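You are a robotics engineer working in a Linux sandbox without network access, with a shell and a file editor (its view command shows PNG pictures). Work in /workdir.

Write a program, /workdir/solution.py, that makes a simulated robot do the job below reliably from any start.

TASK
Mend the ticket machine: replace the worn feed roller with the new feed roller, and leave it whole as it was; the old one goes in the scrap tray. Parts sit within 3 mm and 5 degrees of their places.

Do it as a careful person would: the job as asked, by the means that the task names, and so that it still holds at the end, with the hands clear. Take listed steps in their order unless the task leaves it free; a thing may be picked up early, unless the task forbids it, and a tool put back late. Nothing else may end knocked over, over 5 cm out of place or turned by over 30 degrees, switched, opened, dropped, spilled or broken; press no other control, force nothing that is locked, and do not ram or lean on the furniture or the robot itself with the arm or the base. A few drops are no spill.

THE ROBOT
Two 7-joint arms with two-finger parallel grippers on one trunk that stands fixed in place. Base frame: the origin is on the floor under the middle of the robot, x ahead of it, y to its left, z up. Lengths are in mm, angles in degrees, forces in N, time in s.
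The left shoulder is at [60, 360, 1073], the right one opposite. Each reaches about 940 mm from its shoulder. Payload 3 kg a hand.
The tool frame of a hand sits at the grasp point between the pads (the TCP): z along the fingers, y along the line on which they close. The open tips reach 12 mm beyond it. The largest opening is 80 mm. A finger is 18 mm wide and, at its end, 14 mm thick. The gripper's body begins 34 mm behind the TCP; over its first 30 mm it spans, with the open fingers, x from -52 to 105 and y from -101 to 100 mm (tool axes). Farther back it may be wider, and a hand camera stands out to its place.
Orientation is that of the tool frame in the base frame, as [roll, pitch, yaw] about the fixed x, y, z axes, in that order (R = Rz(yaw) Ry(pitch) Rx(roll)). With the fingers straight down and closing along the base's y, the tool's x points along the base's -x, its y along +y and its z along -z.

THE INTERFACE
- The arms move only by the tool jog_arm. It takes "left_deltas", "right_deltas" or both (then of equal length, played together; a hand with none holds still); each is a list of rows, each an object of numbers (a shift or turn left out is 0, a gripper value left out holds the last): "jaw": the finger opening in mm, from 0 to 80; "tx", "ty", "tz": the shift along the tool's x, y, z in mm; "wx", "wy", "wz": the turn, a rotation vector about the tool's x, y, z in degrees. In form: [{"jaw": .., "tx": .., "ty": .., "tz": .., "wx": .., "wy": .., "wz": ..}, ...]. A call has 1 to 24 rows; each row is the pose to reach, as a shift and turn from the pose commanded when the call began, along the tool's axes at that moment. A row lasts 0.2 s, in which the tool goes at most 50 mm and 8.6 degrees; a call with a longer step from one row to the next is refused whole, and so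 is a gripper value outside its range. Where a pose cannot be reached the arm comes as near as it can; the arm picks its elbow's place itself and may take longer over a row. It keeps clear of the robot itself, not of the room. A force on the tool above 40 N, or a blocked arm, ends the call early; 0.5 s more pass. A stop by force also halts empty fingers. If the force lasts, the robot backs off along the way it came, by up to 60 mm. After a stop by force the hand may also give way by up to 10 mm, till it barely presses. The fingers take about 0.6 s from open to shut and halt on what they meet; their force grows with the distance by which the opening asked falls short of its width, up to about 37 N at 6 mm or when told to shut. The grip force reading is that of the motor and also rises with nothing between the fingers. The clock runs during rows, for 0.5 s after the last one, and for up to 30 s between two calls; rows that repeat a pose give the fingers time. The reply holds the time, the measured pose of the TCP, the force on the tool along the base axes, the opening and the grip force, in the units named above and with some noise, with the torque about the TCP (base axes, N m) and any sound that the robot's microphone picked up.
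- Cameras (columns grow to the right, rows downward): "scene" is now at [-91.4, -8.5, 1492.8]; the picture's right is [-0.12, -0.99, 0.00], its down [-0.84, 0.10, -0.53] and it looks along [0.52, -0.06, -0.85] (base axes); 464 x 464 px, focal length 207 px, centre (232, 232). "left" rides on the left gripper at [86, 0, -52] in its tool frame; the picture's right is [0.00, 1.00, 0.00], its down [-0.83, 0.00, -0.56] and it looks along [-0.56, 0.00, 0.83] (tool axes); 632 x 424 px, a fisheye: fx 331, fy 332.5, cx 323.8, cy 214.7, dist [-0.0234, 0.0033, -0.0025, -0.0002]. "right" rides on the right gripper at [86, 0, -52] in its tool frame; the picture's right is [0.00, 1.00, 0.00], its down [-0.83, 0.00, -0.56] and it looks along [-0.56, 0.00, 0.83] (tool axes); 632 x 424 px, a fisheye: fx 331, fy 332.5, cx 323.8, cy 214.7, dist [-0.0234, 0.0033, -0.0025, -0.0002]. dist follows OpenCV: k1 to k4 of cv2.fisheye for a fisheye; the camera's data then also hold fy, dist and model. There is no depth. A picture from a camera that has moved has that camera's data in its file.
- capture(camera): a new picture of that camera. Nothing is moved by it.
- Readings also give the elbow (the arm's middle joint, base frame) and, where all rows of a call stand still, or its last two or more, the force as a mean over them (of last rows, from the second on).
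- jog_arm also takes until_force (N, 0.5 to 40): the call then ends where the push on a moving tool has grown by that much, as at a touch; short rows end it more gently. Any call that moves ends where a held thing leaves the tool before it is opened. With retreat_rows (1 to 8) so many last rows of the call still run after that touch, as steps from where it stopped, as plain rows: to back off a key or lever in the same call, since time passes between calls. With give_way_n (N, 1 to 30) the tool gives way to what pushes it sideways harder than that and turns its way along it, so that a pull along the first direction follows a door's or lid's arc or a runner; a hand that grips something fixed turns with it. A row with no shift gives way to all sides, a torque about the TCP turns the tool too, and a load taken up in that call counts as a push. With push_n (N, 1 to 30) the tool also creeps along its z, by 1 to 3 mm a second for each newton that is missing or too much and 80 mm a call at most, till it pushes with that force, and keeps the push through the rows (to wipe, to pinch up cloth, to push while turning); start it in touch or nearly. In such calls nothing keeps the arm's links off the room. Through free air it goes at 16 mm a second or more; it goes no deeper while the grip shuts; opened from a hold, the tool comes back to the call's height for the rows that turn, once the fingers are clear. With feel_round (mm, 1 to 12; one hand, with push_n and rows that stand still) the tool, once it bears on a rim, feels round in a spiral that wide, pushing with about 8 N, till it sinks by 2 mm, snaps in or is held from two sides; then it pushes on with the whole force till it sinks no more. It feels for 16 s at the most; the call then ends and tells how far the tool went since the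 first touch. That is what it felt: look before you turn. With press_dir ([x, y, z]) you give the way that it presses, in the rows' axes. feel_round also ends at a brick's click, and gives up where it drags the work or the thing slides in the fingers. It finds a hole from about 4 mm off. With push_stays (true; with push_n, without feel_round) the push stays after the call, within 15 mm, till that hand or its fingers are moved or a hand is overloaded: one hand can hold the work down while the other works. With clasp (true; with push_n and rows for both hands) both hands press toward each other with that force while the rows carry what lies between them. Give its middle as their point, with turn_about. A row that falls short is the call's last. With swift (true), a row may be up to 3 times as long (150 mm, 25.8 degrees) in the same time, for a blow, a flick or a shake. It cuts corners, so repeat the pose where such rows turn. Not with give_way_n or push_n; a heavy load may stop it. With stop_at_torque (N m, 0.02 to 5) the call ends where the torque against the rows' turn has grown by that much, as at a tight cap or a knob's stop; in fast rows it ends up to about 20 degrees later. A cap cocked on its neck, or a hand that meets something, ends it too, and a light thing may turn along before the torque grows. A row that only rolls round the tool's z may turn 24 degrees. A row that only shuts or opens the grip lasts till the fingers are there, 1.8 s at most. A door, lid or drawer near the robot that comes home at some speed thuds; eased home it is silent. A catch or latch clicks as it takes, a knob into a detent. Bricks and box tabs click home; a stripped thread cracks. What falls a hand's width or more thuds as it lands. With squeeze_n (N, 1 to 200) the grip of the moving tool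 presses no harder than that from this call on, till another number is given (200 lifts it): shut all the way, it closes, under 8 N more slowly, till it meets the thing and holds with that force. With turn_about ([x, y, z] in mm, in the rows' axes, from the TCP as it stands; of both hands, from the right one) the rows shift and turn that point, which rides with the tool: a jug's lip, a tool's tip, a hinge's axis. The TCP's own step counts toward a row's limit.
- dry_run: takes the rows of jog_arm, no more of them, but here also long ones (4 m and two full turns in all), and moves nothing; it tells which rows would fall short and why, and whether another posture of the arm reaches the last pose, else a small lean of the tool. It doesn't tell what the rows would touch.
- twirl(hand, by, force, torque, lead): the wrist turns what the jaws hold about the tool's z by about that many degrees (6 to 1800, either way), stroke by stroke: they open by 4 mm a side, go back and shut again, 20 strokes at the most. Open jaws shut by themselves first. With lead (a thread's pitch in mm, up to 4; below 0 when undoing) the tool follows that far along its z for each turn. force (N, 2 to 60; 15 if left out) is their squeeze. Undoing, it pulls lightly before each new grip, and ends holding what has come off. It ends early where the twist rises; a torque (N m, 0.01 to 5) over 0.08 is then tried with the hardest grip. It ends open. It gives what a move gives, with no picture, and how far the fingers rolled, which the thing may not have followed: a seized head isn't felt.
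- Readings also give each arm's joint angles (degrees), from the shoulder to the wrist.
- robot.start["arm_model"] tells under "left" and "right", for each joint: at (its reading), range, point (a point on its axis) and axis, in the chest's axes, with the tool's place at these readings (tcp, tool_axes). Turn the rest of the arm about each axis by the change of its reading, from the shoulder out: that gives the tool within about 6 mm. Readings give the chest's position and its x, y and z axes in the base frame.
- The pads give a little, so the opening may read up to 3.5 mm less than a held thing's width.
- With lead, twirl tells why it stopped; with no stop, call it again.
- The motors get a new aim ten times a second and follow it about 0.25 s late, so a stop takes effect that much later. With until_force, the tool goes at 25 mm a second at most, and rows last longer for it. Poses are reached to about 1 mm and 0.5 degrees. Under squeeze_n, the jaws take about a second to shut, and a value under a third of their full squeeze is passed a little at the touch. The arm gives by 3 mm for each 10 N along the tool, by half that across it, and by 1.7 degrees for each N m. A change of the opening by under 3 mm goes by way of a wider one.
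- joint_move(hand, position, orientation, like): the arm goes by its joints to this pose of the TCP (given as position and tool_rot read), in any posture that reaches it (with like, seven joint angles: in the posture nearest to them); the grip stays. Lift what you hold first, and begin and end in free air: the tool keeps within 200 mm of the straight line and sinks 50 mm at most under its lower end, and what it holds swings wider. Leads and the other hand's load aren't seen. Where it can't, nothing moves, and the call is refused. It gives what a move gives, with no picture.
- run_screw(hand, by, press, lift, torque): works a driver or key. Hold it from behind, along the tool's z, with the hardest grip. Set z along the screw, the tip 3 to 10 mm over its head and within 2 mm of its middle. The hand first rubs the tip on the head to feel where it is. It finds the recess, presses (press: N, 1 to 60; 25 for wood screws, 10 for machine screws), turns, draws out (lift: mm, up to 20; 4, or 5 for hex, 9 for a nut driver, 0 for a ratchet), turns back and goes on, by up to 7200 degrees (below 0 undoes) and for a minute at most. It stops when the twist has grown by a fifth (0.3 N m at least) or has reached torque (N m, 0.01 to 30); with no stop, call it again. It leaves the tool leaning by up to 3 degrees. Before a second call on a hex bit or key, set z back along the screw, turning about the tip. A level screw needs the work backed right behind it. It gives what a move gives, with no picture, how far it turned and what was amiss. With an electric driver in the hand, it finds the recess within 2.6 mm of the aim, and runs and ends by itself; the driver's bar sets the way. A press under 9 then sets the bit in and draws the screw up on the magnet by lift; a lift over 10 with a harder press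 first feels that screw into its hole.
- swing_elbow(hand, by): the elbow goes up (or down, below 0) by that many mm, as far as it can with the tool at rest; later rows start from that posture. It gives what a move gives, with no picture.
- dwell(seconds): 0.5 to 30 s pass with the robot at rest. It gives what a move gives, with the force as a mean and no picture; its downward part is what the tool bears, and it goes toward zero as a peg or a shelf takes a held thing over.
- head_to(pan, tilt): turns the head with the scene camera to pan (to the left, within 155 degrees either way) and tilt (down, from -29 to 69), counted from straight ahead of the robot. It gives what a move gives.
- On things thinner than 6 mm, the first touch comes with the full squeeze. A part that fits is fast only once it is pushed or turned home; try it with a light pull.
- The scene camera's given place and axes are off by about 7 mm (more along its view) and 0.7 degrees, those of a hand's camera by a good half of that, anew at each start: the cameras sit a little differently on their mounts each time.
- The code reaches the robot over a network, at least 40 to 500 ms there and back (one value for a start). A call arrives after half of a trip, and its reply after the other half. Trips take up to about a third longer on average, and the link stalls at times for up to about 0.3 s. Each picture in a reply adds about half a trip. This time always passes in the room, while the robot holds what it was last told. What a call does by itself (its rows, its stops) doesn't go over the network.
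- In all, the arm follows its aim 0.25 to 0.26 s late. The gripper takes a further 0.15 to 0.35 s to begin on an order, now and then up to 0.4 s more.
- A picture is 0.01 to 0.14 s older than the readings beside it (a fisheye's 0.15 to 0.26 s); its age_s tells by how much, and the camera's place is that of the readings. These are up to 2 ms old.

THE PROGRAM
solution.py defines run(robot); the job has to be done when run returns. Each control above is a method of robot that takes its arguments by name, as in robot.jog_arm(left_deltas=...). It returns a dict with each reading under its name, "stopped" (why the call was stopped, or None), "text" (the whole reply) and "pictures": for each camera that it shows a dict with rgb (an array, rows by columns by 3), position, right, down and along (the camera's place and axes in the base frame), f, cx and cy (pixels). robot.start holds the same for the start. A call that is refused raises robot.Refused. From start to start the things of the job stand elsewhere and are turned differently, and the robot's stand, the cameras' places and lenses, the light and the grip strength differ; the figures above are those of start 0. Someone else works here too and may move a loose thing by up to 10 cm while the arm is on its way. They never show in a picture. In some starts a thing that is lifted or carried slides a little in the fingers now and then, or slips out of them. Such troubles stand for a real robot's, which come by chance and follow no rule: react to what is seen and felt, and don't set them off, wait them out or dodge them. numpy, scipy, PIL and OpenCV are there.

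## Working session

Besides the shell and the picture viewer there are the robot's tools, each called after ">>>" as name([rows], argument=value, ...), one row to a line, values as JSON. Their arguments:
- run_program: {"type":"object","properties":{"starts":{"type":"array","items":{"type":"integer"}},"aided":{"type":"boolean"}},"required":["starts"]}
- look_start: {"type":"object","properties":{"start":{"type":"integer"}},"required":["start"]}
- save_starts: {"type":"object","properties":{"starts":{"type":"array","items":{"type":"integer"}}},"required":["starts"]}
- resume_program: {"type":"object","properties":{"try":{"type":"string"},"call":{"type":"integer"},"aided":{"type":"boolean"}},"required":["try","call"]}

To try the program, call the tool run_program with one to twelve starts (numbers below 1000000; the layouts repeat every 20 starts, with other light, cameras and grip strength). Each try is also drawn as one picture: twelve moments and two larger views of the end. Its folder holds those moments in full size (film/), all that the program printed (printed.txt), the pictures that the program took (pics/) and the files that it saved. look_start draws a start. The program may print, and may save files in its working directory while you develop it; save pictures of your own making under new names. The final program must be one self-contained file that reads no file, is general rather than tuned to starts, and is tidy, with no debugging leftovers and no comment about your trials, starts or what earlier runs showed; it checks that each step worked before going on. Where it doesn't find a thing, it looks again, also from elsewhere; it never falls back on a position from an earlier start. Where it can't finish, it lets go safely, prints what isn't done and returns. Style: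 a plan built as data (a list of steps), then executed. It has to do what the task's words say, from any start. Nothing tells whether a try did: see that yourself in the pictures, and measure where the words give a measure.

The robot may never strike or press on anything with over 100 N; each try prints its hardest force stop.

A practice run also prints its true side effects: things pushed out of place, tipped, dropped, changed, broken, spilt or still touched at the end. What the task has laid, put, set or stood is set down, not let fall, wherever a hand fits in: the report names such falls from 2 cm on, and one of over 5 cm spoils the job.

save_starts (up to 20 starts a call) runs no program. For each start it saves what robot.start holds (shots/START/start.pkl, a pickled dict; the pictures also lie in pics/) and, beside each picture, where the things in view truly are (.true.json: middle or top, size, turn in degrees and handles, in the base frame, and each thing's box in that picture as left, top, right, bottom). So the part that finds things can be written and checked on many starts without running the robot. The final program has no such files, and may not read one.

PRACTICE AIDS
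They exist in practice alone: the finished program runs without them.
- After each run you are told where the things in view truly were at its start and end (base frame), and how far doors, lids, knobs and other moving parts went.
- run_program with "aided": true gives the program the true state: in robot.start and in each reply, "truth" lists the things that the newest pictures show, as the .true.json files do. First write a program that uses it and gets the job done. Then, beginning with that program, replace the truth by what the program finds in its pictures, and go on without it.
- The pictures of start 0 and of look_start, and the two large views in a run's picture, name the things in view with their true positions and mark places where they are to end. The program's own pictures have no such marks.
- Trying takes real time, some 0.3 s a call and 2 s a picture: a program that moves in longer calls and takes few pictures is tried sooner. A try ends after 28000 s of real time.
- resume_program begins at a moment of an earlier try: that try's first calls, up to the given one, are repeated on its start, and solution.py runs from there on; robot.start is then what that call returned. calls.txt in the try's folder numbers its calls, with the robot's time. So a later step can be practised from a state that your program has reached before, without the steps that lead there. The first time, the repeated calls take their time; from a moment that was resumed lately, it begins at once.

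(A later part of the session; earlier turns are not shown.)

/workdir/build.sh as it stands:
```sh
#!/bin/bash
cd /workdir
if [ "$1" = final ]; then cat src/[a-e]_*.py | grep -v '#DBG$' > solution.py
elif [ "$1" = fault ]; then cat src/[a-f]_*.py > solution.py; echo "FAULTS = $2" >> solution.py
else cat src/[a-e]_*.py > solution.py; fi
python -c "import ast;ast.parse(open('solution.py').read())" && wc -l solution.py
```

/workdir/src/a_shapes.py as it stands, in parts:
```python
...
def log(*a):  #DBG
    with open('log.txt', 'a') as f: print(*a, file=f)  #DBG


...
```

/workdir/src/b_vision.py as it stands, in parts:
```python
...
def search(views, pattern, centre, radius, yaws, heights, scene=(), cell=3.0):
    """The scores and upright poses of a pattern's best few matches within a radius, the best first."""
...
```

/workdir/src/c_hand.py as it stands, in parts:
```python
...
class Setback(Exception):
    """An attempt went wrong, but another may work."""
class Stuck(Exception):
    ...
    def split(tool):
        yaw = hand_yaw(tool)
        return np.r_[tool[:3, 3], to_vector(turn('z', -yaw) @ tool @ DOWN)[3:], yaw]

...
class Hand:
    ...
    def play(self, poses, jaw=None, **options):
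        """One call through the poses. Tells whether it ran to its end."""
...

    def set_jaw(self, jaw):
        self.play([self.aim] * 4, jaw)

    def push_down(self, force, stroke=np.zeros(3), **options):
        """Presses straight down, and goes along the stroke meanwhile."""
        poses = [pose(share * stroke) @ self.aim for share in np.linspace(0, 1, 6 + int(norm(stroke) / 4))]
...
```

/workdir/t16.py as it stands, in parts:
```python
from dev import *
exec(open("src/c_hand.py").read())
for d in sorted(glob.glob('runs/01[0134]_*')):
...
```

```bash
cd /workdir && cat t21.py; python t21.py 028_start212 0 40; grep -E "held|  !|after" runs/029_start212/log.txt | cut -c1-250; grep -E "held|  !|after" runs/029_start213/log.txt | cut -c1-250
```

```text
import cv2,json,numpy as np,sys,glob
run=sys.argv[1]; ids=[int(a) for a in sys.argv[2:]]
for f in sorted(glob.glob(f'runs/{run}/pics/*_left.json')):
    i=int(f.split('/')[-1][:3]); j=json.load(open(f))
    R=np.array([j['right'],j['down'],j['along']]).T; M=np.array([[0,1,0],[-.83,0,-.56],[-.56,0,.83]]).T; T=R@M.T; p=np.array(j['position'])-T@[86,0,-52]
    if not ids or ids[0]<=i<=ids[1]: print(i,p.round(1),T[:,2].round(2),round(np.degrees(np.arctan2(-T[0,1],T[1,1]))))
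0 [ 534.8  376.  1100.7] [ 0.01  0.   -1.  ] 0
4 [ 432.9  150.5 1016.2] [-0.56  0.   -0.83] 0
6 [ 431.4  301.4 1020.7] [-0.56  0.   -0.83] 0
9 [420.7  45.  935.2] [-0.55  0.05 -0.83] -5
11 [331.4  53.8 929.7] [ 0.25 -0.02 -0.97] -5
14 [380.2  70.2 939.4] [ 0.01  0.03 -1.  ] -95
17 [382.3 100.  893.6] [ 0.  0. -1.] -92
23 [380.7 100.7 876.1] [ 0. -0. -1.] -92
26 [414.6 330.  820.6] [-0.  0. -1.] -90
32 [416.4 330.9 835.2] [ 0. -0. -1.] -90
35 [377.4  -1.4 892.1] [-0.   -0.01 -1.  ] -92
  ! spot 0.95 0.97 scrap tray [444.3 226.9 791.4] yaw -89.7 lean 0 TRUE off [-0.7 -0.1  0.4] yaw -90.0 tilt 0 [0.95 0.95 0.53 0.53]
  ! spot 0.87 0.77 new roller [411.6 153.5 798.8] yaw 89.9 lean 90 TRUE off [-0.4 -0.5 -0.2] yaw -90.0 tilt 90 [0.87 0.87 0.87 0.87 0.87 0.87 0.7  0.7  0.7  0.7  0.7  0.7 ]
  measure 0.83 change [-1.07  0.01  0.38  0.11  0.44 -0.11] held gear side clip [380.8  99.4 870.5] yaw -2.1 lean 0 TRUE off [ 0.8 -1.6 -0.5] yaw -92.0 tilt 0
  measure 1.0 change [ 0.51 -0.02 -0.32 -0.13 -0.29  0.03] held gear side clip [413.3 330.7 816.2] yaw 0.1 lean 0 TRUE off [ 0.3 -0.3  0.2] yaw -90.0 tilt 0
  measure 0.97 change [ 0.02 -0.01  0.12 -0.08  0.04  0.03] held far side clip [377.9   1.1 870.3] yaw -2.1 lean 0 TRUE off [ 0.9 -0.9  0.3] yaw -92.0 tilt 0
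  measure 1.0 change [-0.14 -0.01 -0.06 -0.01  0.02 -0.09] held far side clip [499.6 329.2 815.9] yaw 0.1 lean 0 TRUE off [ 0.6 -0.8 -0.1] yaw -90.0 tilt 0
  measure 0.9 change [ 0.1   0.18  0.21 -0.01  0.35 -0.03] held worn roller [379.2  55.3 855.2] yaw -2.1 lean 90 TRUE off [ 0.2 -0.7  0.2] yaw 178.0 tilt 90
  measure 0.9 change [ 0.33 -0.03 -0.25  0.    0.16  0.  ] held worn roller [443.9 228.1 828.2] yaw 89.9 lean 90 TRUE off [-0.1  0.1  0.2] yaw -89.0 tilt 90
  measure 0.78 change [-0.23 -0.19  0.11  0.    0.22 -0.01] held new roller [412.5 152.8 822.7] yaw 89.8 lean 90 TRUE off [ 0.5 -0.2  0.7] yaw -90.0 tilt 90
  measure 0.8 change [-0.06  0.01  0.05  0.   -0.02  0.02] held new roller [379.7  55.2 861.1] yaw -2.0 lean 90 TRUE off [-0.3  0.2  0.1] yaw -95.0 tilt 90
  after touch [-0.22 -0.16  0.05]
  after feel [ 0.19 -0.33 -0.28]
  measure 1.0 change [-0.44  0.36 -0.35  0.21  1.69  0.07] held far side clip [498.5 330.7 813.4] yaw -0.3 lean 1 TRUE off [-0.5 -0.3  0.4] yaw -90.0 tilt 0
  measure 0.98 change [0.04 0.01 0.1  0.07 0.11 0.11] held far side clip [377.    1.1 876.6] yaw -2.3 lean 0 TRUE off [-0.   0.1  0.6] yaw -92.0 tilt 1
  after touch [0.08 0.48 5.5 ]
   jog 6 None {'push_n': 8, 'press_dir': [0.017452406437283515, 0.001745062543934509, 0.9998461723016524], 'feel_round': 3} t 173.3 at [376.5   0.9 851.9] -91.9 err [-0.11 -0.38  5.6  -0.2   0.8   0.1 ] F [-0.3, -0.9, -0.5] gap 32.8 stopped in row 6 
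  after feel [-0.3   0.35 -0.09]
  measure 0.94 change [-0.36  0.1   0.28  0.22 -1.33 -0.05] held far side clip [376.4   0.8 846.1] yaw -1.9 lean 1 TRUE off [-0.6 -0.2  0.1] yaw -92.0 tilt 0
  after look [-0.21 -0.14 -0.38]
  measure 1.0 change [-0.09 -0.71 -0.9   0.17  1.08 -0.21] held gear side clip [413.8 331.  814.8] yaw 0.7 lean 1 TRUE off [-0.2 -0.   0.8] yaw -89.0 tilt 0
  measure 0.9 change [-0.25 -0.03  0.17  0.06  0.56 -0.02] held gear side clip [379.1 100.4 875.9] yaw -2.2 lean 1 TRUE off [ 0.1 -0.6 -0.1] yaw -92.0 tilt 1
  after touch [-0.58  0.11  0.3 ]
  after feel [-0.57  0.1   0.3 ]
  measure 0.92 change [ 0.14 -0.02 -0.08  0.06 -1.03  0.02] held gear side clip [379.8 100.5 846.8] yaw -2.3 lean 1 TRUE off [-0.2 -0.5  0.8] yaw -92.0 tilt 1
  after look [-0.59  0.17  0.35]
  ! spot 0.97 0.97 scrap tray [519.5 219.7 791.7] yaw -83.1 lean 0 TRUE off [ 0.5 -0.3  0.7] yaw -83.0 tilt 0 [0.97 0.97 0.59 0.59]
  ! spot 0.94 0.65 new roller [512.  103.7 799.8] yaw 89.7 lean 89 TRUE off [ 0.  -0.3  0.8] yaw -90.0 tilt 90 [0.94 0.94 0.94 0.94 0.94 0.94 0.83 0.83 0.83 0.83 0.84 0.84 0.35 0.32 0.34 0.57 0.33 0.3  0.43 0.44 0.43 0.33 0.45 0.46 0.31 0.37 0.35 0.3
  measure 1.0 change [-1.54 -0.64  1.   -0.14 -2.36 -0.41] held gear side clip [511.8  38.4 870.6] yaw 1.6 lean 2 TRUE off [ 0.8 -1.6 -0.4] yaw -88.0 tilt 0
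  measure 1.0 change [ 0.66  0.01 -0.49  0.13 -0.13 -0.17] held gear side clip [499.5 323.6 815.4] yaw 0.3 lean 0 TRUE off [ 0.5 -0.4  0.4] yaw -90.0 tilt 3
  measure 1.0 change [-0.25 -0.01  0.14 -0.12  0.06  0.15] held far side clip [514.6 -59.4 872.6] yaw 1.9 lean 0 TRUE off [-0.4  0.6  0.6] yaw -88.0 tilt 0
  measure 1.0 change [-0.71  0.01  0.3   0.1   0.29 -0.03] held far side clip [640.1 312.2 815.7] yaw -0.0 lean 0 TRUE off [ 0.1 -0.8 -0.3] yaw -90.0 tilt 0
  measure 0.88 change [-0.11  0.46  0.08  0.    0.11  0.14] held worn roller [512.9  -5.8 855.9] yaw 1.7 lean 90 TRUE off [-0.1  0.2  0.9] yaw 2.0 tilt 90
  measure 0.92 change [ 0.16  0.03 -0.09  0.01  0.2   0.02] held worn roller [521.9 220.5 829.2] yaw 97.1 lean 90 TRUE off [-0.1  0.5  1.2] yaw 97.0 tilt 90
  measure 0.85 change [0.35 0.14 0.1  0.01 0.25 0.03] held new roller [510.  102.8 824.8] yaw 89.7 lean 90 TRUE off [ 0.  -0.2  0.8] yaw -90.0 tilt 90
  measure 0.89 change [-0.17  0.04  0.22 -0.   -0.07  0.09] held new roller [511.6  -7.2 861.2] yaw 2.1 lean 90 TRUE off [-0.4 -0.2  0.2] yaw -176.0 tilt 90
  after touch [ 0.35  0.17 10.39]
  after feel [-3.44  1.79 -0.51]
  ! setback the new roller did not go home
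  measure 0.88 change [-0.16  0.   -0.15 -0.01  0.15 -0.18] held new roller [511.4  -4.8 860.6] yaw 1.9 lean 90 TRUE off [-0.6  0.2  0.6] yaw 179.0 tilt 90
  after touch [ 0.7   0.53 10.44]
   jog 6 None {'push_n': 8, 'press_dir': [-0.0, -0.05059294007671339, 0.9987193571841861], 'feel_round': 3} t 197.1 at [508.2  -9.9 837. ] -89.3 err [ 0.22 -1.84 10.72 -0.3   0.1   0.01] F [1.4, -1.3, 0.8] gap 15.5 stopped in row 6 (left hand): it sa
  after feel [-0.56  0.76 -0.36]
  measure 1.0 change [-0.21 -1.21 -0.28  0.13  1.77 -0.31] held far side clip [638.4 313.6 812.8] yaw -0.3 lean 0 TRUE off [ 0.4 -0.4 -0.2] yaw -90.0 tilt 0
  measure 0.98 change [ 0.49 -0.08 -0.25  0.06  0.01  0.33] held far side clip [509.1 -56.4 877.4] yaw 0.2 lean 0 TRUE off [0.1 0.6 0.4] yaw -90.0 tilt 1
  after touch [-0.65  0.45  5.66]
   jog 6 None {'push_n': 8, 'press_dir': [0.008726535498373936, -1.222980050563649e-16, 0.9999619230641713], 'feel_round': 3} t 229.5 at [509.5 -61.1 852.2] -89.3 err [-1.65  0.48  6.01  0.2   0.5   0.1 ] F [-1.5, -0.7, -0.1] gap 32.4 stopped in row 
  after feel [-0.19 -1.2  -0.31]
  measure 1.0 change [-0.09  0.01  0.1   0.06 -1.26  0.02] held far side clip [509.4 -58.6 846.2] yaw 0.6 lean 1 TRUE off [ 0.4 -0.6  0.2] yaw -89.0 tilt 0
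  after look [-0.18 -1.42 -0.47]
  measure 1.0 change [-0.75 -0.01  0.23 -0.12  0.17  0.11] held gear side clip [501.8 322.5 813.3] yaw 0.2 lean 1 TRUE off [ 0.8 -0.5  0.3] yaw -90.0 tilt 0
  measure 0.96 change [-0.23  0.01  0.18  0.12  0.02 -0.1 ] held gear side clip [508.9  39.8 875.5] yaw 0.5 lean 0 TRUE off [ 0.9 -1.2 -0.5] yaw -90.0 tilt 1
  after touch [ 0.05 -1.67  4.24]
   jog 6 None {'push_n': 8, 'press_dir': [-0.01745240643728351, -0.00349011977210575, 0.9998416037420749], 'feel_round': 3} t 259.3 at [508.   41.1 852.4] -89.5 err [ 0.21  0.18  5.01  0.2  -0.7  -0.1 ] F [0.2, -0.1, -0.4] gap 32.4 stopped in row 6 (
  after feel [ 0.24 -1.45 -0.75]
  measure 0.97 change [ 0.72 -0.04 -0.39 -0.27 -0.21  0.08] held gear side clip [508.5  40.4 846.4] yaw 0.6 lean 1 TRUE off [ 0.5 -0.6  0.4] yaw -89.0 tilt 0
  after look [ 0.22 -0.75 -0.34]
```

```bash
cd /workdir && python t21.py 028_start212 90 200; cat > solution.py <<'E'
def run(robot):
    s = robot.start
    print(s['time'], s['left_position'], s['left_force'], s['left_finger_gap'], '|', s.get('stopped'), '|', s.get('heard'))
E
```

```text
91 [491.3 365.2 835.4] [ 0.01 -0.   -1.  ] -90
96 [495.  363.2 819.5] [ 0. -0. -1.] -90
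100 [379.    2.9 883. ] [-0.  0. -1.] -92
104 [376.5   1.8 852.3] [ 0.   -0.02 -1.  ] -92
108 [378.    1.5 889.7] [ 0.01 -0.02 -1.  ] -92
110 [416.2 331.3 834.4] [ 0.   -0.01 -1.  ] -90
116 [414.2 329.9 818. ] [-0. -0. -1.] -89
118 [379.1 100.1 881.2] [ 0.01 -0.03 -1.  ] -92
123 [379.7 100.1 850.7] [ 0.02 -0.03 -1.  ] -92
126 [377.4 100.8 890.8] [ 0.01 -0.03 -1.  ] -92
133 [421.1  51.2 940.7] [-0.56  0.02 -0.83] -2
135 [324.9  52.6 936.4] [ 0.25 -0.01 -0.97] -2
138 [379.8  74.2 946.3] [ 0.    0.04 -1.  ] -92
141 [486.4 226.5 931.4] [-0.56  0.   -0.83] 0
143 [ 485.7  151.9 1025.7] [-0.56 -0.   -0.83] 0
145 [ 485.5  303.9 1024.6] [-0.56 -0.   -0.83] 0
```

>>> resume_program(try="028_start212", call=98)

```text
start 212: the program ran to its end; ended at 212 s after 0 calls; force stops 0; side effects: kiosk clip0 is still touched; picture: runs/030_start212/film.png
truly, at the start (base frame, mm): ticket machine middle [415.0, 49.0, 824.0], turned -92.0 degrees; new feed roller middle [412.0, 154.0, 799.0], turned -90.0 degrees; bearing clip middle [381.0, 100.0, 846.0], turned -92.0 degrees; bearing clip middle [378.0, 1.0, 846.0], turned -92.0 degrees; worn feed roller middle [380.0, 56.0, 831.0], turned -164.0 degrees; kiosk scrap top [445.0, 227.0, 784.0], turned -90.0 degrees; rubber stamp middle [660.0, -210.0, 909.0], turned -80.0 degrees; parcel scale tare button middle [576.0, 0.0, 844.0], slid to -0.0 (shut 0.0, open 2.0); parcel scale middle [695.0, 60.0, 970.0], turned -90.0 degrees; scrap tray middle [445.0, 227.0, 791.0], turned -90.0 degrees; ink pad middle [680.0, -350.0, 878.0], turned -90.0 degrees; stapler arm middle [920.0, -272.0, 911.0], turned to -0.0 degrees (shut 0.0, open 9.0); stapler middle [920.0, -270.0, 886.0], turned -75.0 degrees
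truly, at the end (base frame, mm): ticket machine middle [413.0, 50.0, 824.0], turned -92.0 degrees; new feed roller middle [379.0, 56.0, 831.0], turned 178.0 degrees; bearing clip middle [380.0, 101.0, 846.0], turned -93.0 degrees; bearing clip middle [377.0, 1.0, 847.0], turned -91.0 degrees; worn feed roller middle [445.0, 227.0, 793.0], turned -89.0 degrees; kiosk scrap top [445.0, 227.0, 784.0], turned -90.0 degrees; scrap tray middle [445.0, 227.0, 791.0], turned -90.0 degrees; parcel scale tare button middle [576.0, 0.0, 844.0], slid to -0.0 (shut 0.0, open 2.0); parcel scale middle [695.0, 60.0, 970.0], turned -90.0 degrees; marker pen middle [600.0, -520.0, 879.0], turned -20.0 degrees; ink pad middle [680.0, -350.0, 878.0], turned -90.0 degrees; rubber stamp middle [660.0, -210.0, 909.0], turned -80.0 degrees; calculator middle [720.0, -620.0, 880.0], turned -98.0 degrees
truly, parts that move: parcel scale tare button slides from 0 (shut) to 2 (open) mm: -0 at the start, -0 to -0 on the way, -0 at the end; stapler arm turns from 0 (shut) to 9 (open) degrees: -0 at the start, -0 to -0 on the way, -0 at the end
211.9 [379.6, 99.5, 852.6] [-0.2, 0.1, 0.2] 32.5 | stopped in row 6 (left hand): it sank and bears again, or is held from two sides; the commanded pose is now the measured one | snap
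```

>>> resume_program(try="028_start212", call=105)

```text
start 212: the program ran to its end; ended at 222 s after 0 calls; force stops 0; side effects: kiosk clip0 is still touched; picture: runs/031_start212/film.png
truly, at the start (base frame, mm): ticket machine middle [415.0, 49.0, 824.0], turned -92.0 degrees; new feed roller middle [412.0, 154.0, 799.0], turned -90.0 degrees; bearing clip middle [381.0, 100.0, 846.0], turned -92.0 degrees; bearing clip middle [378.0, 1.0, 846.0], turned -92.0 degrees; worn feed roller middle [380.0, 56.0, 831.0], turned -164.0 degrees; kiosk scrap top [445.0, 227.0, 784.0], turned -90.0 degrees; rubber stamp middle [660.0, -210.0, 909.0], turned -80.0 degrees; parcel scale tare button middle [576.0, 0.0, 844.0], slid to -0.0 (shut 0.0, open 2.0); parcel scale middle [695.0, 60.0, 970.0], turned -90.0 degrees; scrap tray middle [445.0, 227.0, 791.0], turned -90.0 degrees; ink pad middle [680.0, -350.0, 878.0], turned -90.0 degrees; stapler arm middle [920.0, -272.0, 911.0], turned to -0.0 degrees (shut 0.0, open 9.0); stapler middle [920.0, -270.0, 886.0], turned -75.0 degrees
truly, at the end (base frame, mm): ticket machine middle [413.0, 50.0, 824.0], turned -92.0 degrees; new feed roller middle [379.0, 56.0, 831.0], turned 178.0 degrees; bearing clip middle [380.0, 100.0, 846.0], turned -93.0 degrees; bearing clip middle [377.0, 1.0, 847.0], turned -91.0 degrees; worn feed roller middle [445.0, 227.0, 793.0], turned -89.0 degrees; kiosk scrap top [445.0, 227.0, 784.0], turned -90.0 degrees; scrap tray middle [445.0, 227.0, 791.0], turned -90.0 degrees; parcel scale tare button middle [576.0, 0.0, 844.0], slid to -0.0 (shut 0.0, open 2.0); parcel scale middle [695.0, 60.0, 970.0], turned -90.0 degrees; marker pen middle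 [600.0, -520.0, 879.0], turned -20.0 degrees; ink pad middle [680.0, -350.0, 878.0], turned -90.0 degrees; rubber stamp middle [660.0, -210.0, 909.0], turned -80.0 degrees; calculator middle [720.0, -620.0, 880.0], turned -98.0 degrees
truly, parts that move: parcel scale tare button slides from 0 (shut) to 2 (open) mm: -0 at the start, -0 to -0 on the way, -0 at the end; stapler arm turns from 0 (shut) to 9 (open) degrees: -0 at the start, -0 to -0 on the way, -0 at the end
222.1 [381.7, 99.4, 868.7] [-0.4, 0.6, 0.3] 0.0 | stopped in row 9 (left hand): the force on the tool changed by as much as was asked; the commanded pose now lies on the row's line, as far along as the tool got | None
```

```bash
cd /workdir && ./build.sh >/dev/null; ls runs/028_start212/pics | sed -n '/^1[0-3]/p' | tr '\n' ' '; python - <<'E'
import cv2,numpy as np,glob
fs=[f'runs/028_start212/pics/{i:03d}_left.png' for i in (104,108,123,126)]
ims=[cv2.imread(f) for f in fs]
ims=[cv2.resize(i[130:424,130:520],None,fx=1.7,fy=1.7,interpolation=cv2.INTER_CUBIC) for i in ims]
cv2.imwrite('w212.png',np.vstack([np.hstack(ims[:2]),np.hstack(ims[2:])]))
E
cat runs/028_start212/pics/123_left.json; grep -n -A8 "after look" runs/029_start212/log.txt | cut -c1-330
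```

```text
100_left.json 100_left.png 104_left.json 104_left.png 108_left.json 108_left.png 110_left.json 110_left.png 116_left.json 116_left.png 118_left.json 118_left.png 123_left.json 123_left.png 126_left.json 126_left.png 133_left.json 133_left.png 135_left.json 135_left.png 138_left.json 138_left.png {"position": [382.0, 187.8, 900.0], "right": [0.9992, -0.0366, 0.0183], "down": [-0.0404, -0.8097, 0.5854], "along": [-0.0067, -0.5856, -0.8105], "f": 331.0, "cx": 323.8, "cy": 214.7, "fy": 332.5, "dist": [-0.0234, 0.0033, -0.0025, -0.0002], "model": "fisheye", "age_s": 0.196}142:  after look [-0.21 -0.14 -0.38]
143-   jog 4 48.8 {} t 175.1 at [376.5   0.9 851.9] -91.9 err [0. 0. 0. 0. 0. 0.] F [0.0, -0.2, 0.3] gap 48.7  
144-   jog 5 None {} t 176.7 at [377.3  -0.2 892.5] -91.9 err [-1.21  0.91 -0.59 -0.    0.   -0.  ] F [0.0, -0.5, -0.2] gap 48.7  
145-   view 25
146-  measure 0.82 change [-0.08  0.38  0.    0.    0.   -0.21] ticket machine [413.1  49.6 824.4] yaw -2.0 lean 0 TRUE off [ 0.1 -0.4  0.4] yaw -92.0 tilt 0 
147-  seat 1.0 [ 0.04 -0.23 -0.22 -0.03 -0.01 -0.1 ] far side clip [376.4   1.3 846.4] yaw -2.0 lean 0 TRUE off [-0.6  0.3  0.4] yaw -92.0 tilt 0
148-put the gear side clip back
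149-  roomiest 7.4 2.6 (0, -89, (np.float64(6.667506207422489), np.float64(48.8), np.float64(32.8), None))
150-   jog 13 48.8 {} t 182.4 at [417.3 331.  834.6] -89.5 err [0.07 1.99 0.7  0.22 0.1  0.1 ] F [0.1, 1.3, -0.1] gap 48.7  
--
172:  after look [-0.59  0.17  0.35]
173-   jog 4 48.8 {} t 202.6 at [379.9  99.5 850.6] -92.4 err [ 0.   0.   0.   0.1 -0.   0. ] F [0.1, 0.8, -0.2] gap 48.6  
174-   jog 5 None {} t 204.1 at [379.5 100.5 887.3] -92.4 err [-0.11 -0.22  3.28  0.05  0.    0.  ] F [0.1, -1.1, 0.0] gap 48.6  
175-   view 30
176-  measure 0.84 change [-0.81  0.25  0.    0.    0.    0.04] ticket machine [412.5  49.8 824.4] yaw -2.3 lean 0 TRUE off [-0.5 -0.2  0.4] yaw -92.0 tilt 0 
177-  seat 1.0 [ 0.17 -0.77 -0.7   0.17  0.05 -0.02] gear side clip [379.5 100.6 846.4] yaw -2.3 lean 0 TRUE off [-0.5 -0.4  0.4] yaw -92.0 tilt 0
178-see that every part is in its place
179-   jog 17 80 {} t 209.8 at [419.7  51.4 938.3] -2.6 err [-1.58  1.12  1.5  -0.02  0.1   0.32] F [-0.2, -0.7, 0.2] gap 79.7  
180-   view 31
```

View /workdir/w212.png

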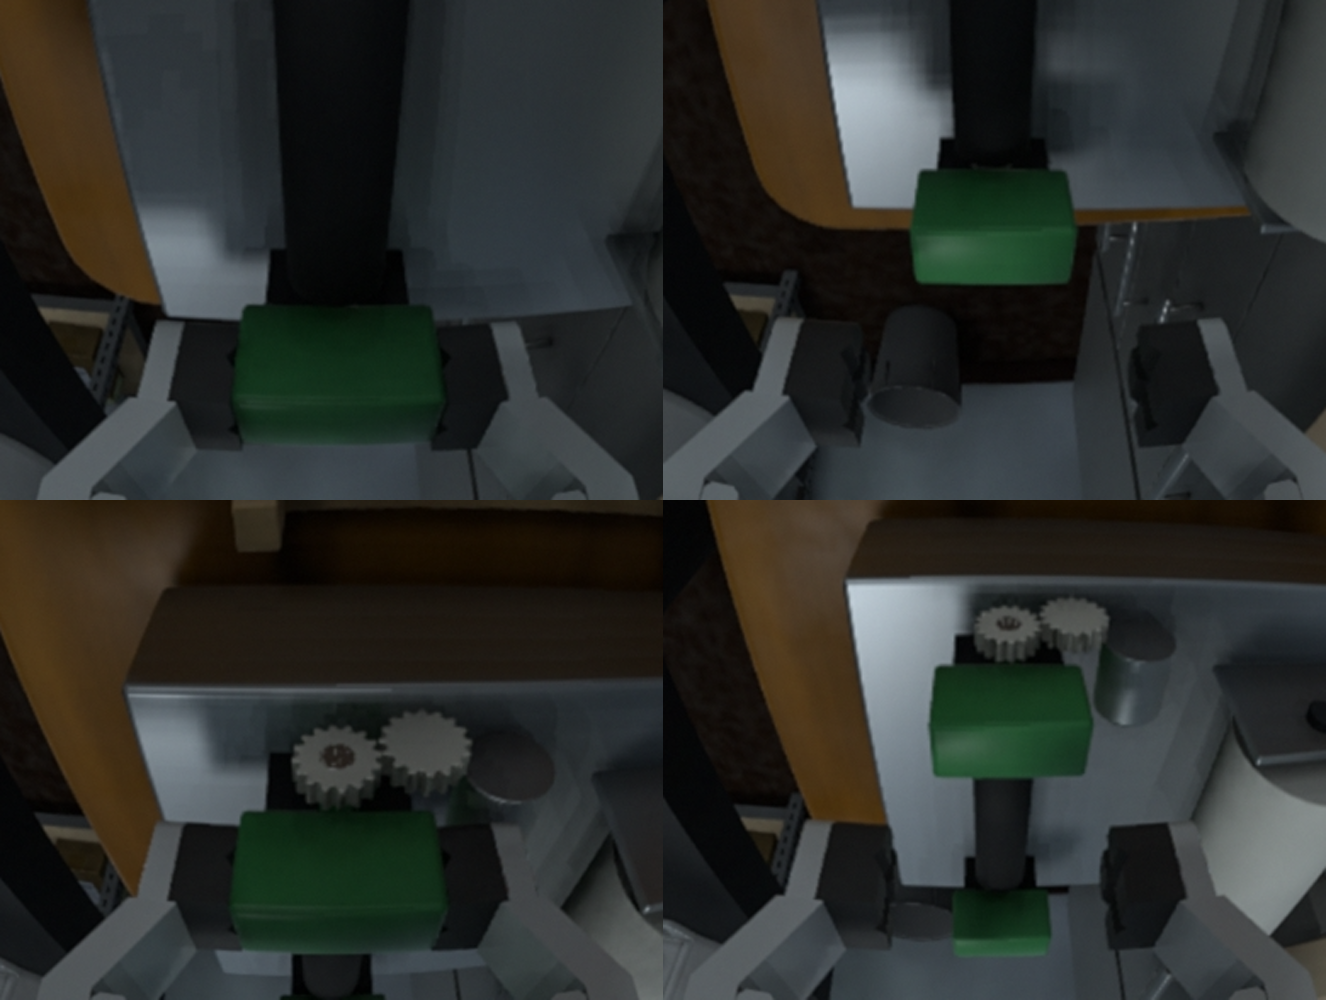

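```bash
cd /workdir && cat > solution.py <<'E'
def run(robot):
    print(robot.start['text'][:900])
E
```

```text
(no output)
```

>>> resume_program(try="028_start212", call=100)

```text
start 212: the program ran to its end; ended at 214 s after 0 calls; force stops 0; side effects: none; picture: runs/032_start212/film.png
truly, at the start (base frame, mm): ticket machine middle [415.0, 49.0, 824.0], turned -92.0 degrees; new feed roller middle [412.0, 154.0, 799.0], turned -90.0 degrees; bearing clip middle [381.0, 100.0, 846.0], turned -92.0 degrees; bearing clip middle [378.0, 1.0, 846.0], turned -92.0 degrees; worn feed roller middle [380.0, 56.0, 831.0], turned -164.0 degrees; kiosk scrap top [445.0, 227.0, 784.0], turned -90.0 degrees; rubber stamp middle [660.0, -210.0, 909.0], turned -80.0 degrees; parcel scale tare button middle [576.0, 0.0, 844.0], slid to -0.0 (shut 0.0, open 2.0); parcel scale middle [695.0, 60.0, 970.0], turned -90.0 degrees; scrap tray middle [445.0, 227.0, 791.0], turned -90.0 degrees; ink pad middle [680.0, -350.0, 878.0], turned -90.0 degrees; stapler arm middle [920.0, -272.0, 911.0], turned to -0.0 degrees (shut 0.0, open 9.0); stapler middle [920.0, -270.0, 886.0], turned -75.0 degrees
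truly, at the end (base frame, mm): ticket machine middle [413.0, 50.0, 824.0], turned -92.0 degrees; new feed roller middle [379.0, 56.0, 831.0], turned 178.0 degrees; bearing clip middle [380.0, 100.0, 846.0], turned -93.0 degrees; bearing clip middle [377.0, 1.0, 847.0], turned -91.0 degrees; worn feed roller middle [445.0, 227.0, 793.0], turned -89.0 degrees; kiosk scrap top [445.0, 227.0, 784.0], turned -90.0 degrees; scrap tray middle [445.0, 227.0, 791.0], turned -90.0 degrees; parcel scale tare button middle [576.0, 0.0, 844.0], slid to -0.0 (shut 0.0, open 2.0); parcel scale middle [695.0, 60.0, 970.0], turned -90.0 degrees; marker pen middle [600.0, -520.0, 879.0], turned -20.0 degrees; ink pad middle [680.0, -350.0, 878.0], turned -90.0 degrees; rubber stamp middle [660.0, -210.0, 909.0], turned -80.0 degrees; calculator middle [720.0, -620.0, 880.0], turned -98.0 degrees
truly, parts that move: parcel scale tare button slides from 0 (shut) to 2 (open) mm: -0 at the start, -0 to -0 on the way, -0 at the end; stapler arm turns from 0 (shut) to 9 (open) degrees: -0 at the start, -0 to -0 on the way, -0 at the end
time: 213.7
left_position: [379.5, 99.5, 852.6]
left_tool_rot: [179.8, 1.5, 87.9]
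left_force: [-0.3, 0.4, 0.0]
left_mean force: [-0.33, -0.08, 0.19]
left_torque: [-0.02, 0.0, 0.02]
left_finger_gap: 48.5
left_grip_force: 0.2
left_joint angles: [21.6, 3.5, 17.1, 154.7, 0.1, 20.9, -53.6]
left_elbow: [143.1, 301.2, 1383.0]
right_position: [400.1, -520.9, 1150.2]
right_tool_rot: [180.0, 0.0, -180.0]
right_force: [0.0, -0.5, -0.7]
right_mean force: [0.08, 0.18, 0.04]
right_torque: [-0.01, -0.02, 0.0]
right_finger_gap: 80.0
right_grip_force: 0.0
right_joint angles: [0.6, -35.8, -21.0, 138.7, -12.5, 75.6, -13.6]
right_elbow: [-62.2, -393.3, 1374.6]
left joints allow a turn about the tool's z of: [160.0, -170.0]
chest position: [-0.1, -0.0, 1072.9]
chest axes: [[1.0, 0.0, 0.0], [0.0, 1.0, 0.0], [0.0, 0.0, 1.0]]
head pan, tilt: [22.8, 43.7]
```

```bash
cd /workdir && ./build.sh >/dev/null; grep -hE "^   jog 4 [0-9.]+ \{\}" runs/*/log.txt | wc -l;  grep -E "^   jog 4 [0-9.]+ \{\}" runs/*/log.txt | grep -E "stopped" | cut -c1-330 | head; echo; grep -E "40 N|too much|above" runs/*/log.txt | cut -c1-300 | head -20; echo; grep -hE "^   jog 4 [0-9.]+ \{\}" runs/02*/log.txt | awk '{j=$3; for(i=1;i<=NF;i++) if($i=="gap") g=$(i+1); if (j>0) printf "%.0f\n", j-g}' | sort -n | uniq -c
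```

```text
1081

runs/010_start2/log.txt:   jog 7 None {'until_force': 3} t 82.2 at [394.7 212.2 796.1] -86.4 err [-0.72  1.03 -3.88  0.1  -0.1   0.  ] F [0.0, 0.1, 0.6] gap 32.5 stopped in row 7 (left hand): the force on the tool passed its limit at 40 N (the readings are from after the stop); the commanded pose is
runs/011_start12/log.txt:   jog 2 25 {} t 115.7 at [409.7 155.2 837.5] 0.0 err [ -1.02  -1.91 -10.39   0.3    0.18  -0.09] F [-0.3, 0.0, 0.1] gap 49.5 stopped in row 2 (left hand): the force on the tool passed its limit at 40 N (the readings are from after the stop); the commanded pose is now the me
runs/011_start9/log.txt:   jog 5 None {'push_n': 8, 'feel_round': 3} t 168.9 at [454.4  -6.7 854.5] -94.6 err [ 2.4   1.98 -0.2   0.09 -0.3  -0.9 ] F [-0.3, -0.3, 0.3] gap 13.8 stopped in row 5 (left hand): the force on the tool passed its limit at 40 N (the readings are from after the stop); the co
runs/021_start40/log.txt:   jog 5 None {} t 476.2 at [540.4  46.3 835.4] -87.1 err [-2.44 -0.43 32.5   0.9   0.12 -0.22] F [-0.3, 0.5, -0.5] gap 48.6 stopped in row 3 (left hand): the force on the tool passed its limit at 40 N (the readings are from after the stop); the commanded pose is now the mea
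runs/021_start40/log.txt:   jog 9 48.8 {} t 504.8 at [541.2  52.4 831.4] -89.9 err [ 5.12  1.1  -1.31  0.13 -1.9  -0.27] F [-0.5, 1.6, 0.9] gap 48.8 stopped in row 9 (left hand): the force on the tool passed its limit at 40 N (the readings are from after the stop); the commanded pose is now the meas
runs/021_start43/log.txt:   jog 10 48.8 {} t 244.7 at [511.1 185.5 827.2] -97.0 err [ 3.24  0.73 -0.17 -0.01 -1.6  -0.11] F [0.2, 0.2, 0.6] gap 48.8 stopped in row 10 (left hand): the force on the tool passed its limit at 40 N (the readings are from after the stop); the commanded pose is now the mea
runs/021_start43/log.txt:   jog 3 None {'until_force': 8} t 246.6 at [512.5 189.7 823.4] -97.1 err [  3.09   1.45 -14.95  -0.12  -1.9   -0.94] F [-0.5, 0.0, 0.5] gap 48.8 stopped in row 2 (left hand): the force on the tool passed its limit at 40 N (the readings are from after the stop); the commande
runs/021_start43/log.txt:   jog 14 48.8 {} t 370.1 at [485.2 144.  832.4] -96.2 err [-24.62 -20.03 -35.16   0.58  -6.21  -0.91] F [0.2, 0.0, -0.1] gap 48.6 stopped in row 13 (left hand): the force on the tool passed its limit at 40 N (the readings are from after the stop); the commanded pose is now 
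runs/021_start43/log.txt:   jog 7 48.8 {} t 443.1 at [610.1 179.1 840.1] -90.2 err [ 6.63 -1.09 -4.53  0.17 -1.4  -0.15] F [0.6, 2.9, -0.2] gap 48.6 stopped in row 7 (left hand): the force on the tool passed its limit at 40 N (the readings are from after the stop); the commanded pose is now the meas
runs/021_start43/log.txt:   jog 10 48.8 {} t 484.0 at [611.1 174.1 876. ] -90.3 err [ 50.02   0.68 -23.09  -0.28 -11.8    0.08] F [-2.8, 1.1, 3.6] gap 48.8 stopped in row 8 (left hand): the force on the tool passed its limit at 40 N (the readings are from after the stop); the commanded pose is now t
runs/021_start43/log.txt:   jog 9 48.8 {} t 570.0 at [564.6 182.3 834.5] -92.0 err [ 6.02 -0.43 -4.18  0.04 -2.3  -0.32] F [0.0, 0.9, 0.2] gap 48.4 stopped in row 9 (left hand): the force on the tool passed its limit at 40 N (the readings are from after the stop); the commanded pose is now the measu
runs/021_start44/log.txt:   jog 5 24.8 {} t 155.4 at [455.2 -92.5 850.3] -13.5 err [ 1.15 -2.1  -7.84 -0.1   0.33 -0.31] F [-0.7, -0.5, 1.7] gap 24.6 stopped in row 5 (left hand): the force on the tool passed its limit at 40 N (the readings are from after the stop); the commanded pose is now the mea
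runs/021_start44/log.txt:   jog 20 None {} t 314.0 at [668.4  74.2 821.7] -169.7 err [234.23 225.    59.74   1.39  -3.69  76.86] F [0.2, 0.3, -1.1] gap 15.8 stopped in row 5 (left hand): the force on the tool passed its limit at 40 N (the readings are from after the stop); the commanded pose is now 
runs/021_start44/log.txt:   jog 20 None {} t 318.5 at [644.6  58.2 844.6] -158.8 err [217.24 203.44  35.38   0.11  -4.37  65.91] F [0.0, -0.7, -0.3] gap 15.8 stopped in row 5 (left hand): the force on the tool passed its limit at 40 N (the readings are from after the stop); the commanded pose is now
runs/021_start44/log.txt:   jog 7 None {'until_force': 8} t 395.4 at [613.4  75.9 808. ] -90.6 err [  1.77   0.41 -13.    -0.55  -0.4   -0.34] F [0.4, -0.5, -0.2] gap 48.7 stopped in row 4 (left hand): the force on the tool passed its limit at 40 N (the readings are from after the stop); the command
runs/021_start45/log.txt:   jog 8 24.8 {} t 134.2 at [550.1 -75.  854. ] -17.5 err [ -0.1   -4.62 -11.13  -0.5    0.01   0.03] F [-0.2, 0.1, 0.6] gap 24.8 stopped in row 8 (left hand): the force on the tool passed its limit at 40 N (the readings are from after the stop); the commanded pose is now th
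runs/023_start43/log.txt:   jog 7 None {'until_force': 6} t 311.2 at [367.6  15.6 829.9] -86.0 err [ -3.03   1.3  -10.66  -0.14   0.    -0.14] F [0.1, -0.6, 0.7] gap 0.0 stopped in row 6 (left hand): the force on the tool passed its limit at 40 N (the readings are from after the stop); the commanded
runs/023_start43/log.txt:   jog 7 None {'until_force': 6} t 387.2 at [341.2  13.6 830. ] -86.2 err [ -3.32   0.41 -10.9   -0.17  -0.     0.1 ] F [-0.1, -0.7, -0.3] gap 0.0 stopped in row 6 (left hand): the force on the tool passed its limit at 40 N (the readings are from after the stop); the command
runs/023_start43/log.txt:   jog 7 None {'until_force': 6} t 455.7 at [392.1  16.9 829.8] -86.3 err [-3.08 -0.01 -9.76 -0.18 -0.    0.07] F [-0.3, -0.6, -0.6] gap 0.3 stopped in row 6 (left hand): the force on the tool passed its limit at 40 N (the readings are from after the stop); the commanded pos
runs/023_start43/log.txt:   jog 7 None {'until_force': 6} t 526.4 at [340.4  14.1 829.1] -86.2 err [ -2.53  -0.21 -10.37  -0.15  -0.2    0.18] F [-0.3, 0.6, -0.6] gap 13.9 stopped in row 6 (left hand): the force on the tool passed its limit at 40 N (the readings are from after the stop); the command

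      5 -1
     59 -0
    202 0
      4 1
```

```bash
cd /workdir && python - <<'E'
p='src/c_hand.py'; s=open(p).read()
s=s.replace('''    def set_jaw(self, jaw):
        self.play([self.aim] * 4, jaw)
''','''    def set_jaw(self, jaw):
        """Opens or shuts the fingers. A stop by force halts them, so the order is then given again."""
        if not any(self.play([self.aim] * 4, jaw) for _ in range(3)):
            raise Setback('the fingers were stopped')
''')
open(p,'w').write(s)
E
grep -n "set_jaw" src/*.py; grep -hE "^   jog 4 [0-9.]+ \{\}" runs/02*/log.txt | sed -E 's/.*err \[([^]]*)\].*/\1/' | awk '{d=sqrt($1*$1+$2*$2+$3*$3); a=sqrt($4*$4+$5*$5+$6*$6); if(d>D)D=d; if(a>A)A=a} END{print D,A}'
```

```text
src/c_hand.py:125:    def set_jaw(self, jaw):
src/e_job.py:310:        self.hand.set_jaw(0)
src/e_job.py:312:            self.hand.set_jaw(self.opening)
src/e_job.py:328:        self.hand.set_jaw(self.opening)
src/f_fault.py:13:    self.hand.set_jaw(min(self.hand.gap + 14, 80)); self.hand.move(shift(z=25) @ self.hand.aim); self.hand.set_jaw(0)
2.36854 0.574456
```

```bash
cd /workdir && for r in 029_start213 027_start106 027_start110 027_start143 027_start111; do echo == $r; awk '/^fit the new roller/{f=1} /^put the far/{f=0} f' runs/$r/log.txt | grep -A2 -B1 "after touch" | sed -E "s/'press_dir': \[[^]]*\]//" | cut -c1-400; done; grep -n "^MACHINE" -B12 -A22 src/a_shapes.py
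```

```text
== 029_start213
   jog 12 None {'until_force': 3} t 162.8 at [513.1 -12.4 847.9] -87.9 err [  0.2    1.01 -13.35  -0.09   0.07  -0.21] F [-0.8, -0.3, -0.3] gap 15.5 stopped in row 6 (left hand): the force on the tool changed by as much as was asked; the commanded pose now lies on the row's line, as far along as the tool got 
  after touch [ 0.35  0.17 10.39]
   jog 6 None {'push_n': 8, , 'feel_round': 3} t 180.9 at [509.2 -10.9 837. ] -89.6 err [ 1.6  -4.39 10.7  -0.01 -0.09  1.7 ] F [0.9, 2.5, 4.0] gap 15.5  
  after feel [-3.44  1.79 -0.51]
--
   jog 13 None {'until_force': 3} t 191.4 at [509.5 -10.1 847.8] -89.3 err [  0.53   1.35 -13.38  -0.1   -0.     0.01] F [-1.0, 0.2, -0.9] gap 15.5 stopped in row 6 (left hand): the force on the tool changed by as much as was asked; the commanded pose now lies on the row's line, as far along as the tool got 
  after touch [ 0.7   0.53 10.44]
   jog 6 None {'push_n': 8, , 'feel_round': 3} t 197.1 at [508.2  -9.9 837. ] -89.3 err [ 0.22 -1.84 10.72 -0.3   0.1   0.01] F [1.4, -1.3, 0.8] gap 15.5 stopped in row 6 (left hand): it sank and bears again, or is held from two sides; the commanded pose is now the measured one 
  after feel [-0.56  0.76 -0.36]
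== 027_start106
   jog 12 None {'until_force': 3} t 143.9 at [ 439.9 -164.3  838. ] -92.5 err [-0.48  0.36 -5.61 -0.2  -0.17  0.2 ] F [-0.3, -0.8, -1.0] gap 15.8 stopped in row 10 (left hand): the force on the tool changed by as much as was asked; the commanded pose now lies on the row's line, as far along as the tool got 
  after touch [ 0.08 -0.49  2.62]
   jog 6 None {'push_n': 8, , 'feel_round': 3} t 161.3 at [ 437.  -159.6  834.6] -92.2 err [ 4.58 -3.29  3.21 -0.3   0.52 -0.27] F [2.9, 1.3, 9.7] gap 15.9  
  after feel [-2.97  4.14 -0.78]
--
   jog 12 None {'until_force': 3} t 172.1 at [ 436.8 -159.2  834.6] -92.3 err [ 0.98  0.49 -2.77  0.19  0.18  0.01] F [-0.4, 0.9, -0.5] gap 15.9 stopped in row 11 (left hand): the force on the tool changed by as much as was asked; the commanded pose now lies on the row's line, as far along as the tool got 
  after touch [ 0.32  0.99 -0.21]
   jog 6 None {'push_n': 8, } t 174.0 at [ 436.9 -159.6  834.5] -92.4 err [-0.4   0.11  0.1  -0.2  -0.01  0.1 ] F [-2.1, 3.2, 9.3] gap 15.9  
  after feel [ 0.45  0.59 -0.31]
== 027_start110
   jog 12 None {'until_force': 3} t 141.2 at [494.5  42.4 846. ] -91.9 err [  0.52   1.14 -13.61   0.     0.06  -0.07] F [-0.1, -0.2, -0.4] gap 15.7 stopped in row 6 (left hand): the force on the tool changed by as much as was asked; the commanded pose now lies on the row's line, as far along as the tool got 
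  after touch [ 0.42  0.56 10.65]
   jog 6 None {'push_n': 8, , 'feel_round': 3} t 159.6 at [492.7  44.1 834.3] -93.0 err [ 1.66 -2.47 11.58 -0.1   0.24  1.11] F [-10.4, 7.7, 8.0] gap 15.7  
  after feel [-1.47  2.22 -1.07]
== 027_start143
   jog 12 None {'until_force': 3} t 152.0 at [342.7 -68.  846.6] -86.1 err [ -0.79   1.32 -12.69  -0.09  -0.12   0.15] F [-1.1, -0.1, -0.5] gap 16.1 stopped in row 6 (left hand): the force on the tool changed by as much as was asked; the commanded pose now lies on the row's line, as far along as the tool got 
  after touch [ 0.63 -0.85  9.74]
   jog 6 None {'push_n': 8, , 'feel_round': 3} t 157.8 at [341.5 -67.8 836.6] -86.0 err [ 0.26 -1.74  9.92 -0.2  -0.09 -0.11] F [1.4, -0.5, 0.0] gap 16.1 stopped in row 6 (left hand): it sank and bears again, or is held from two sides; the commanded pose is now the measured one 
  after feel [-0.53 -0.58 -0.26]
== 027_start111
   jog 12 None {'until_force': 3} t 151.1 at [424.5   4.  846.8] -97.5 err [ -0.22   1.58 -13.85   0.1   -0.09  -0.09] F [0.5, 0.3, -0.3] gap 15.8 stopped in row 6 (left hand): the force on the tool changed by as much as was asked; the commanded pose now lies on the row's line, as far along as the tool got 
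  after touch [ 0.88 -0.23 10.92]
   jog 6 None {'push_n': 8, , 'feel_round': 3} t 154.2 at [423.8   5.2 835.6] -98.0 err [ 1.12 -1.4  11.14 -0.2   0.17  0.51] F [1.0, -0.3, 0.3] gap 15.8 stopped in row 6 (left hand): it sank and bears again, or is held from two sides; the commanded pose is now the measured one 
  after feel [-0.03  0.89 -0.31]
214-    return np.vstack([solid.skin() for solid in solids])
215-
216-
217-# ---------------------------------------------------------------- the things
218-# The machine's origin is the middle of its roller: x runs to its back, y to its gears.
219-# A roller's gear is at +y. A clip is open toward -z. The tray's origin is under its middle.
220-
221-AXLE_HEIGHT = 51.0      # of the machine's roller over the desk
222-DECK, POST_Y = -11.0, 49.5
223-SEATS = {'gear side': shift(0, POST_Y, 15), 'far side': shift(0, -POST_Y, 15)}
224-POST = [Box((-12.8, -4.8, DECK), (-3.6, 4.8, 10.8), 'black'), Box((3.6, -4.8, DECK), (12.8, 4.8, 10.8), 'black'),
225-        Box((-4, -4.8, DECK), (4, 4.8, -3), 'black')]
226:MACHINE = [Box((-40, -70, DECK - 2.5), (110, 70, DECK), 'steel', 1.2),
227-           Box((-39.5, -69.5, -AXLE_HEIGHT), (109.5, 69.5, DECK - 2.5)),
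228-           Cylinder(-40, 40, 25, x=82, z=13),                                               # paper roll
229-           Box((60, 41, DECK), (104, 44, 24)), Box((60, -44, DECK), (104, -41, 24)),        # its cheeks
230-           Cylinder(38, 59, 8.5, x=31, z=-3), Cylinder(60, 65, 8, x=15.5, z=-2),            # motor, drive gear
231-           *(part.moved(0, y, 0) for y in (POST_Y, -POST_Y) for part in POST)]
232-CLIP_SIZE = np.array([16.4, 8.4, 10.0])
233-CLIP = [Box(-CLIP_SIZE, CLIP_SIZE, 'green', 1.7)]
234-SPINDLE = [Cylinder(39, 43.2, 5, 'white'), Cylinder(-43.2, -39, 5, 'white'), Cylinder(-55, 60, 3),
235-           Cylinder(60, 64.7, 7.4, 'white')]
236-ROLLER_RADIUS = 8.4
237-NEW_ROLLER = [Cylinder(-38.5, 38.5, ROLLER_RADIUS, 'rubber'), *SPINDLE]
238-WORN_ROLLER = [Cylinder(-38.5, 38.5, ROLLER_RADIUS, 'any'), *SPINDLE]
239-CRADLE_HEIGHT = 19.0    # of the new roller over the desk
240-CRADLE = [Box((-14, -55, -CRADLE_HEIGHT), (14, 55, -15)),
241-          *(Box((x, y, -15), (x + 10, y + 8, 4)) for x in (-14, 4) for y in (-53.5, 45.5))]
242-TRAY_FLOOR = 4.0
243-TRAY_OUTLINE = [Box((-32.9, -79.9, 2), (32.9, 79.9, 22.5), 'red', 2.0, sharp=(0, 1))]
244-TRAY = [Box((-33, -80, 0), (33, 80, TRAY_FLOOR)),
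245-        *(Box((x, -80, 0), (x + 3, 80, 22)) for x in (-33, 30)),
246-        *(Box((-33, y, 0), (33, y + 3, 22)) for y in (-80, 77))]
247-
248-DOWN = turn('y', 180)   # the tool with its fingers down and its camera toward the robot
```

```bash
cd /workdir && python - <<'E'
import glob,re,collections
for r in sorted(glob.glob('runs/01[4-9]_*/log.txt')+glob.glob('runs/02[3-9]_*/log.txt')):
    L=open(r).read().split('\n'); step=''; out=[]
    for i,l in enumerate(L):
        if l and not l.startswith(' '): step=l
        if l.startswith('  after touch') and i+2<len(L) and 'after feel' in L[i+2]:
            a=[float(x) for x in l.split('[')[1].strip(']').split()]; b=[float(x) for x in L[i+2].split('[')[1].strip(']').split()]
            t0=float(re.search(r' t ([\d.]+)',L[i-1]).group(1)); t1=float(re.search(r' t ([\d.]+)',L[i+1]).group(1))
            fr='feel_round' in L[i+1]
            out.append(f"{'R' if 'roller' in step else 'c'}{'*' if fr else ' '}{a[2]:.0f}>{b[2]:.0f} {t1-t0:.0f}s d{((a[0]-b[0])**2+(a[1]-b[1])**2)**.5:.0f}")
    print(r[5:-8], ' | '.join(out))
E
```

```text
014_start20 R -1>-1 2s d0 | c*6>0 3s d1 | c*7>-0 6s d3
014_start21 R -0>-0 2s d0 | c -0>-0 2s d0 | c*6>-0 4s d1
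014_start22 R -0>-0 2s d0 | c*5>-0 4s d1 | c*4>3 2s d0
014_start23 R*11>-0 3s d1 | c*6>0 4s d2 | c*5>-1 4s d2
015_start0 
015_start1 R*11>-0 7s d2 | c*6>-0 4s d2 | c*5>-1 5s d2
015_start2 
015_start3 
016_start0 
017_start0 R -0>-0 2s d0 | c*6>-0 4s d2 | c*5>-1 4s d2
017_start2 
017_start3 
017_start4 
017_start5 
017_start6 R -0>-1 2s d0 | c*6>-0 2s d0 | c*5>-1 6s d2
018_start25 R -0>-1 2s d0 | c*5>-1 4s d1 | c 1>1 2s d0
018_start26 R*4>-0 7s d1 | c*6>-0 4s d1 | c*6>-0 4s d2
018_start27 R -0>-1 2s d0 | c*7>6 10s d6 | c*7>1 8s d3 | c*5>0 3s d1
018_start28 R -0>-0 2s d0 | c*6>0 2s d0 | c*6>-0 6s d1
019_start27 
023_start40 R -1>-1 2s d0 | c*6>-0 5s d1 | c*6>-0 4s d1
023_start41 R*7>-0 5s d1 | c*6>0 4s d1 | c*6>-0 4s d1
023_start42 R*11>-1 16s d4 | R*10>-0 3s d1 | c 0>-0 2s d0 | c*6>0 4s d2
023_start43 
023_start44 R 0>-0 2s d0 | c*5>-0 4s d2 | c -0>-0 2s d0
023_start45 R -0>-1 2s d0 | c*6>-0 2s d1 | c*6>-0 3s d1
024_start43 
024_start46 R -0>-0 2s d0 | c*6>0 3s d1 | c*5>-0 4s d1
024_start47 R*9>-1 18s d4 | c 1>-0 2s d0 | c*6>-0 2s d0
024_start48 R 0>-0 2s d1 | c*6>0 5s d1 | c*6>-0 4s d2
025_start40 R*12>-0 3s d1 | c*5>0 3s d1 | c 1>-0 2s d0
025_start43 R*7>-1 19s d5 | R*10>-1 6s d2 | c*10>-12 8s d10 | c*6>0 8s d1 | c*5>-0 2s d0
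025_start49 R -0>-0 2s d0 | c 0>0 2s d0 | c*6>0 3s d1
025_start50 R*6>-0 7s d1 | c*6>-0 4s d1 | c 1>-0 2s d0
025_start51 R*4>-1 17s d2 | c -0>-0 2s d0 | c*5>-0 4s d2
025_start52 R -0>-0 2s d0 | c*6>-0 2s d1 | c*6>-0 4s d2
027_start103 R -0>-0 2s d0 | c*6>-0 2s d1 | c*5>-1 2s d1
027_start106 R*3>-1 17s d6 | R -0>-0 2s d0 | c*6>0 2s d1 | c*5>-0 2s d0
027_start110 R*11>-1 18s d3 | c*6>-0 9s d1 | c*6>0 4s d1
027_start111 R*11>-0 3s d1 | c*6>-0 4s d2 | c*5>-0 3s d1
027_start123 R -0>-0 2s d0 | c*6>0 5s d1 | c*6>0 4s d1
027_start143 R*10>-0 6s d1 | c*5>-0 7s d2 | c*6>-1 4s d1
029_start212 R 0>-0 2s d0 | c*6>-0 2s d0 | c 0>0 2s d0
029_start213 R*10>-1 18s d4 | R*10>-0 6s d1 | c*6>-0 3s d2 | c*4>-1 2s d0
029_start215 R*10>-0 9s d3 | c*6>-0 2s d0 | c*6>0 6s d2
029_start217 R -0>-0 2s d0 | c*6>-0 4s d1 | c*6>0 4s d1
```

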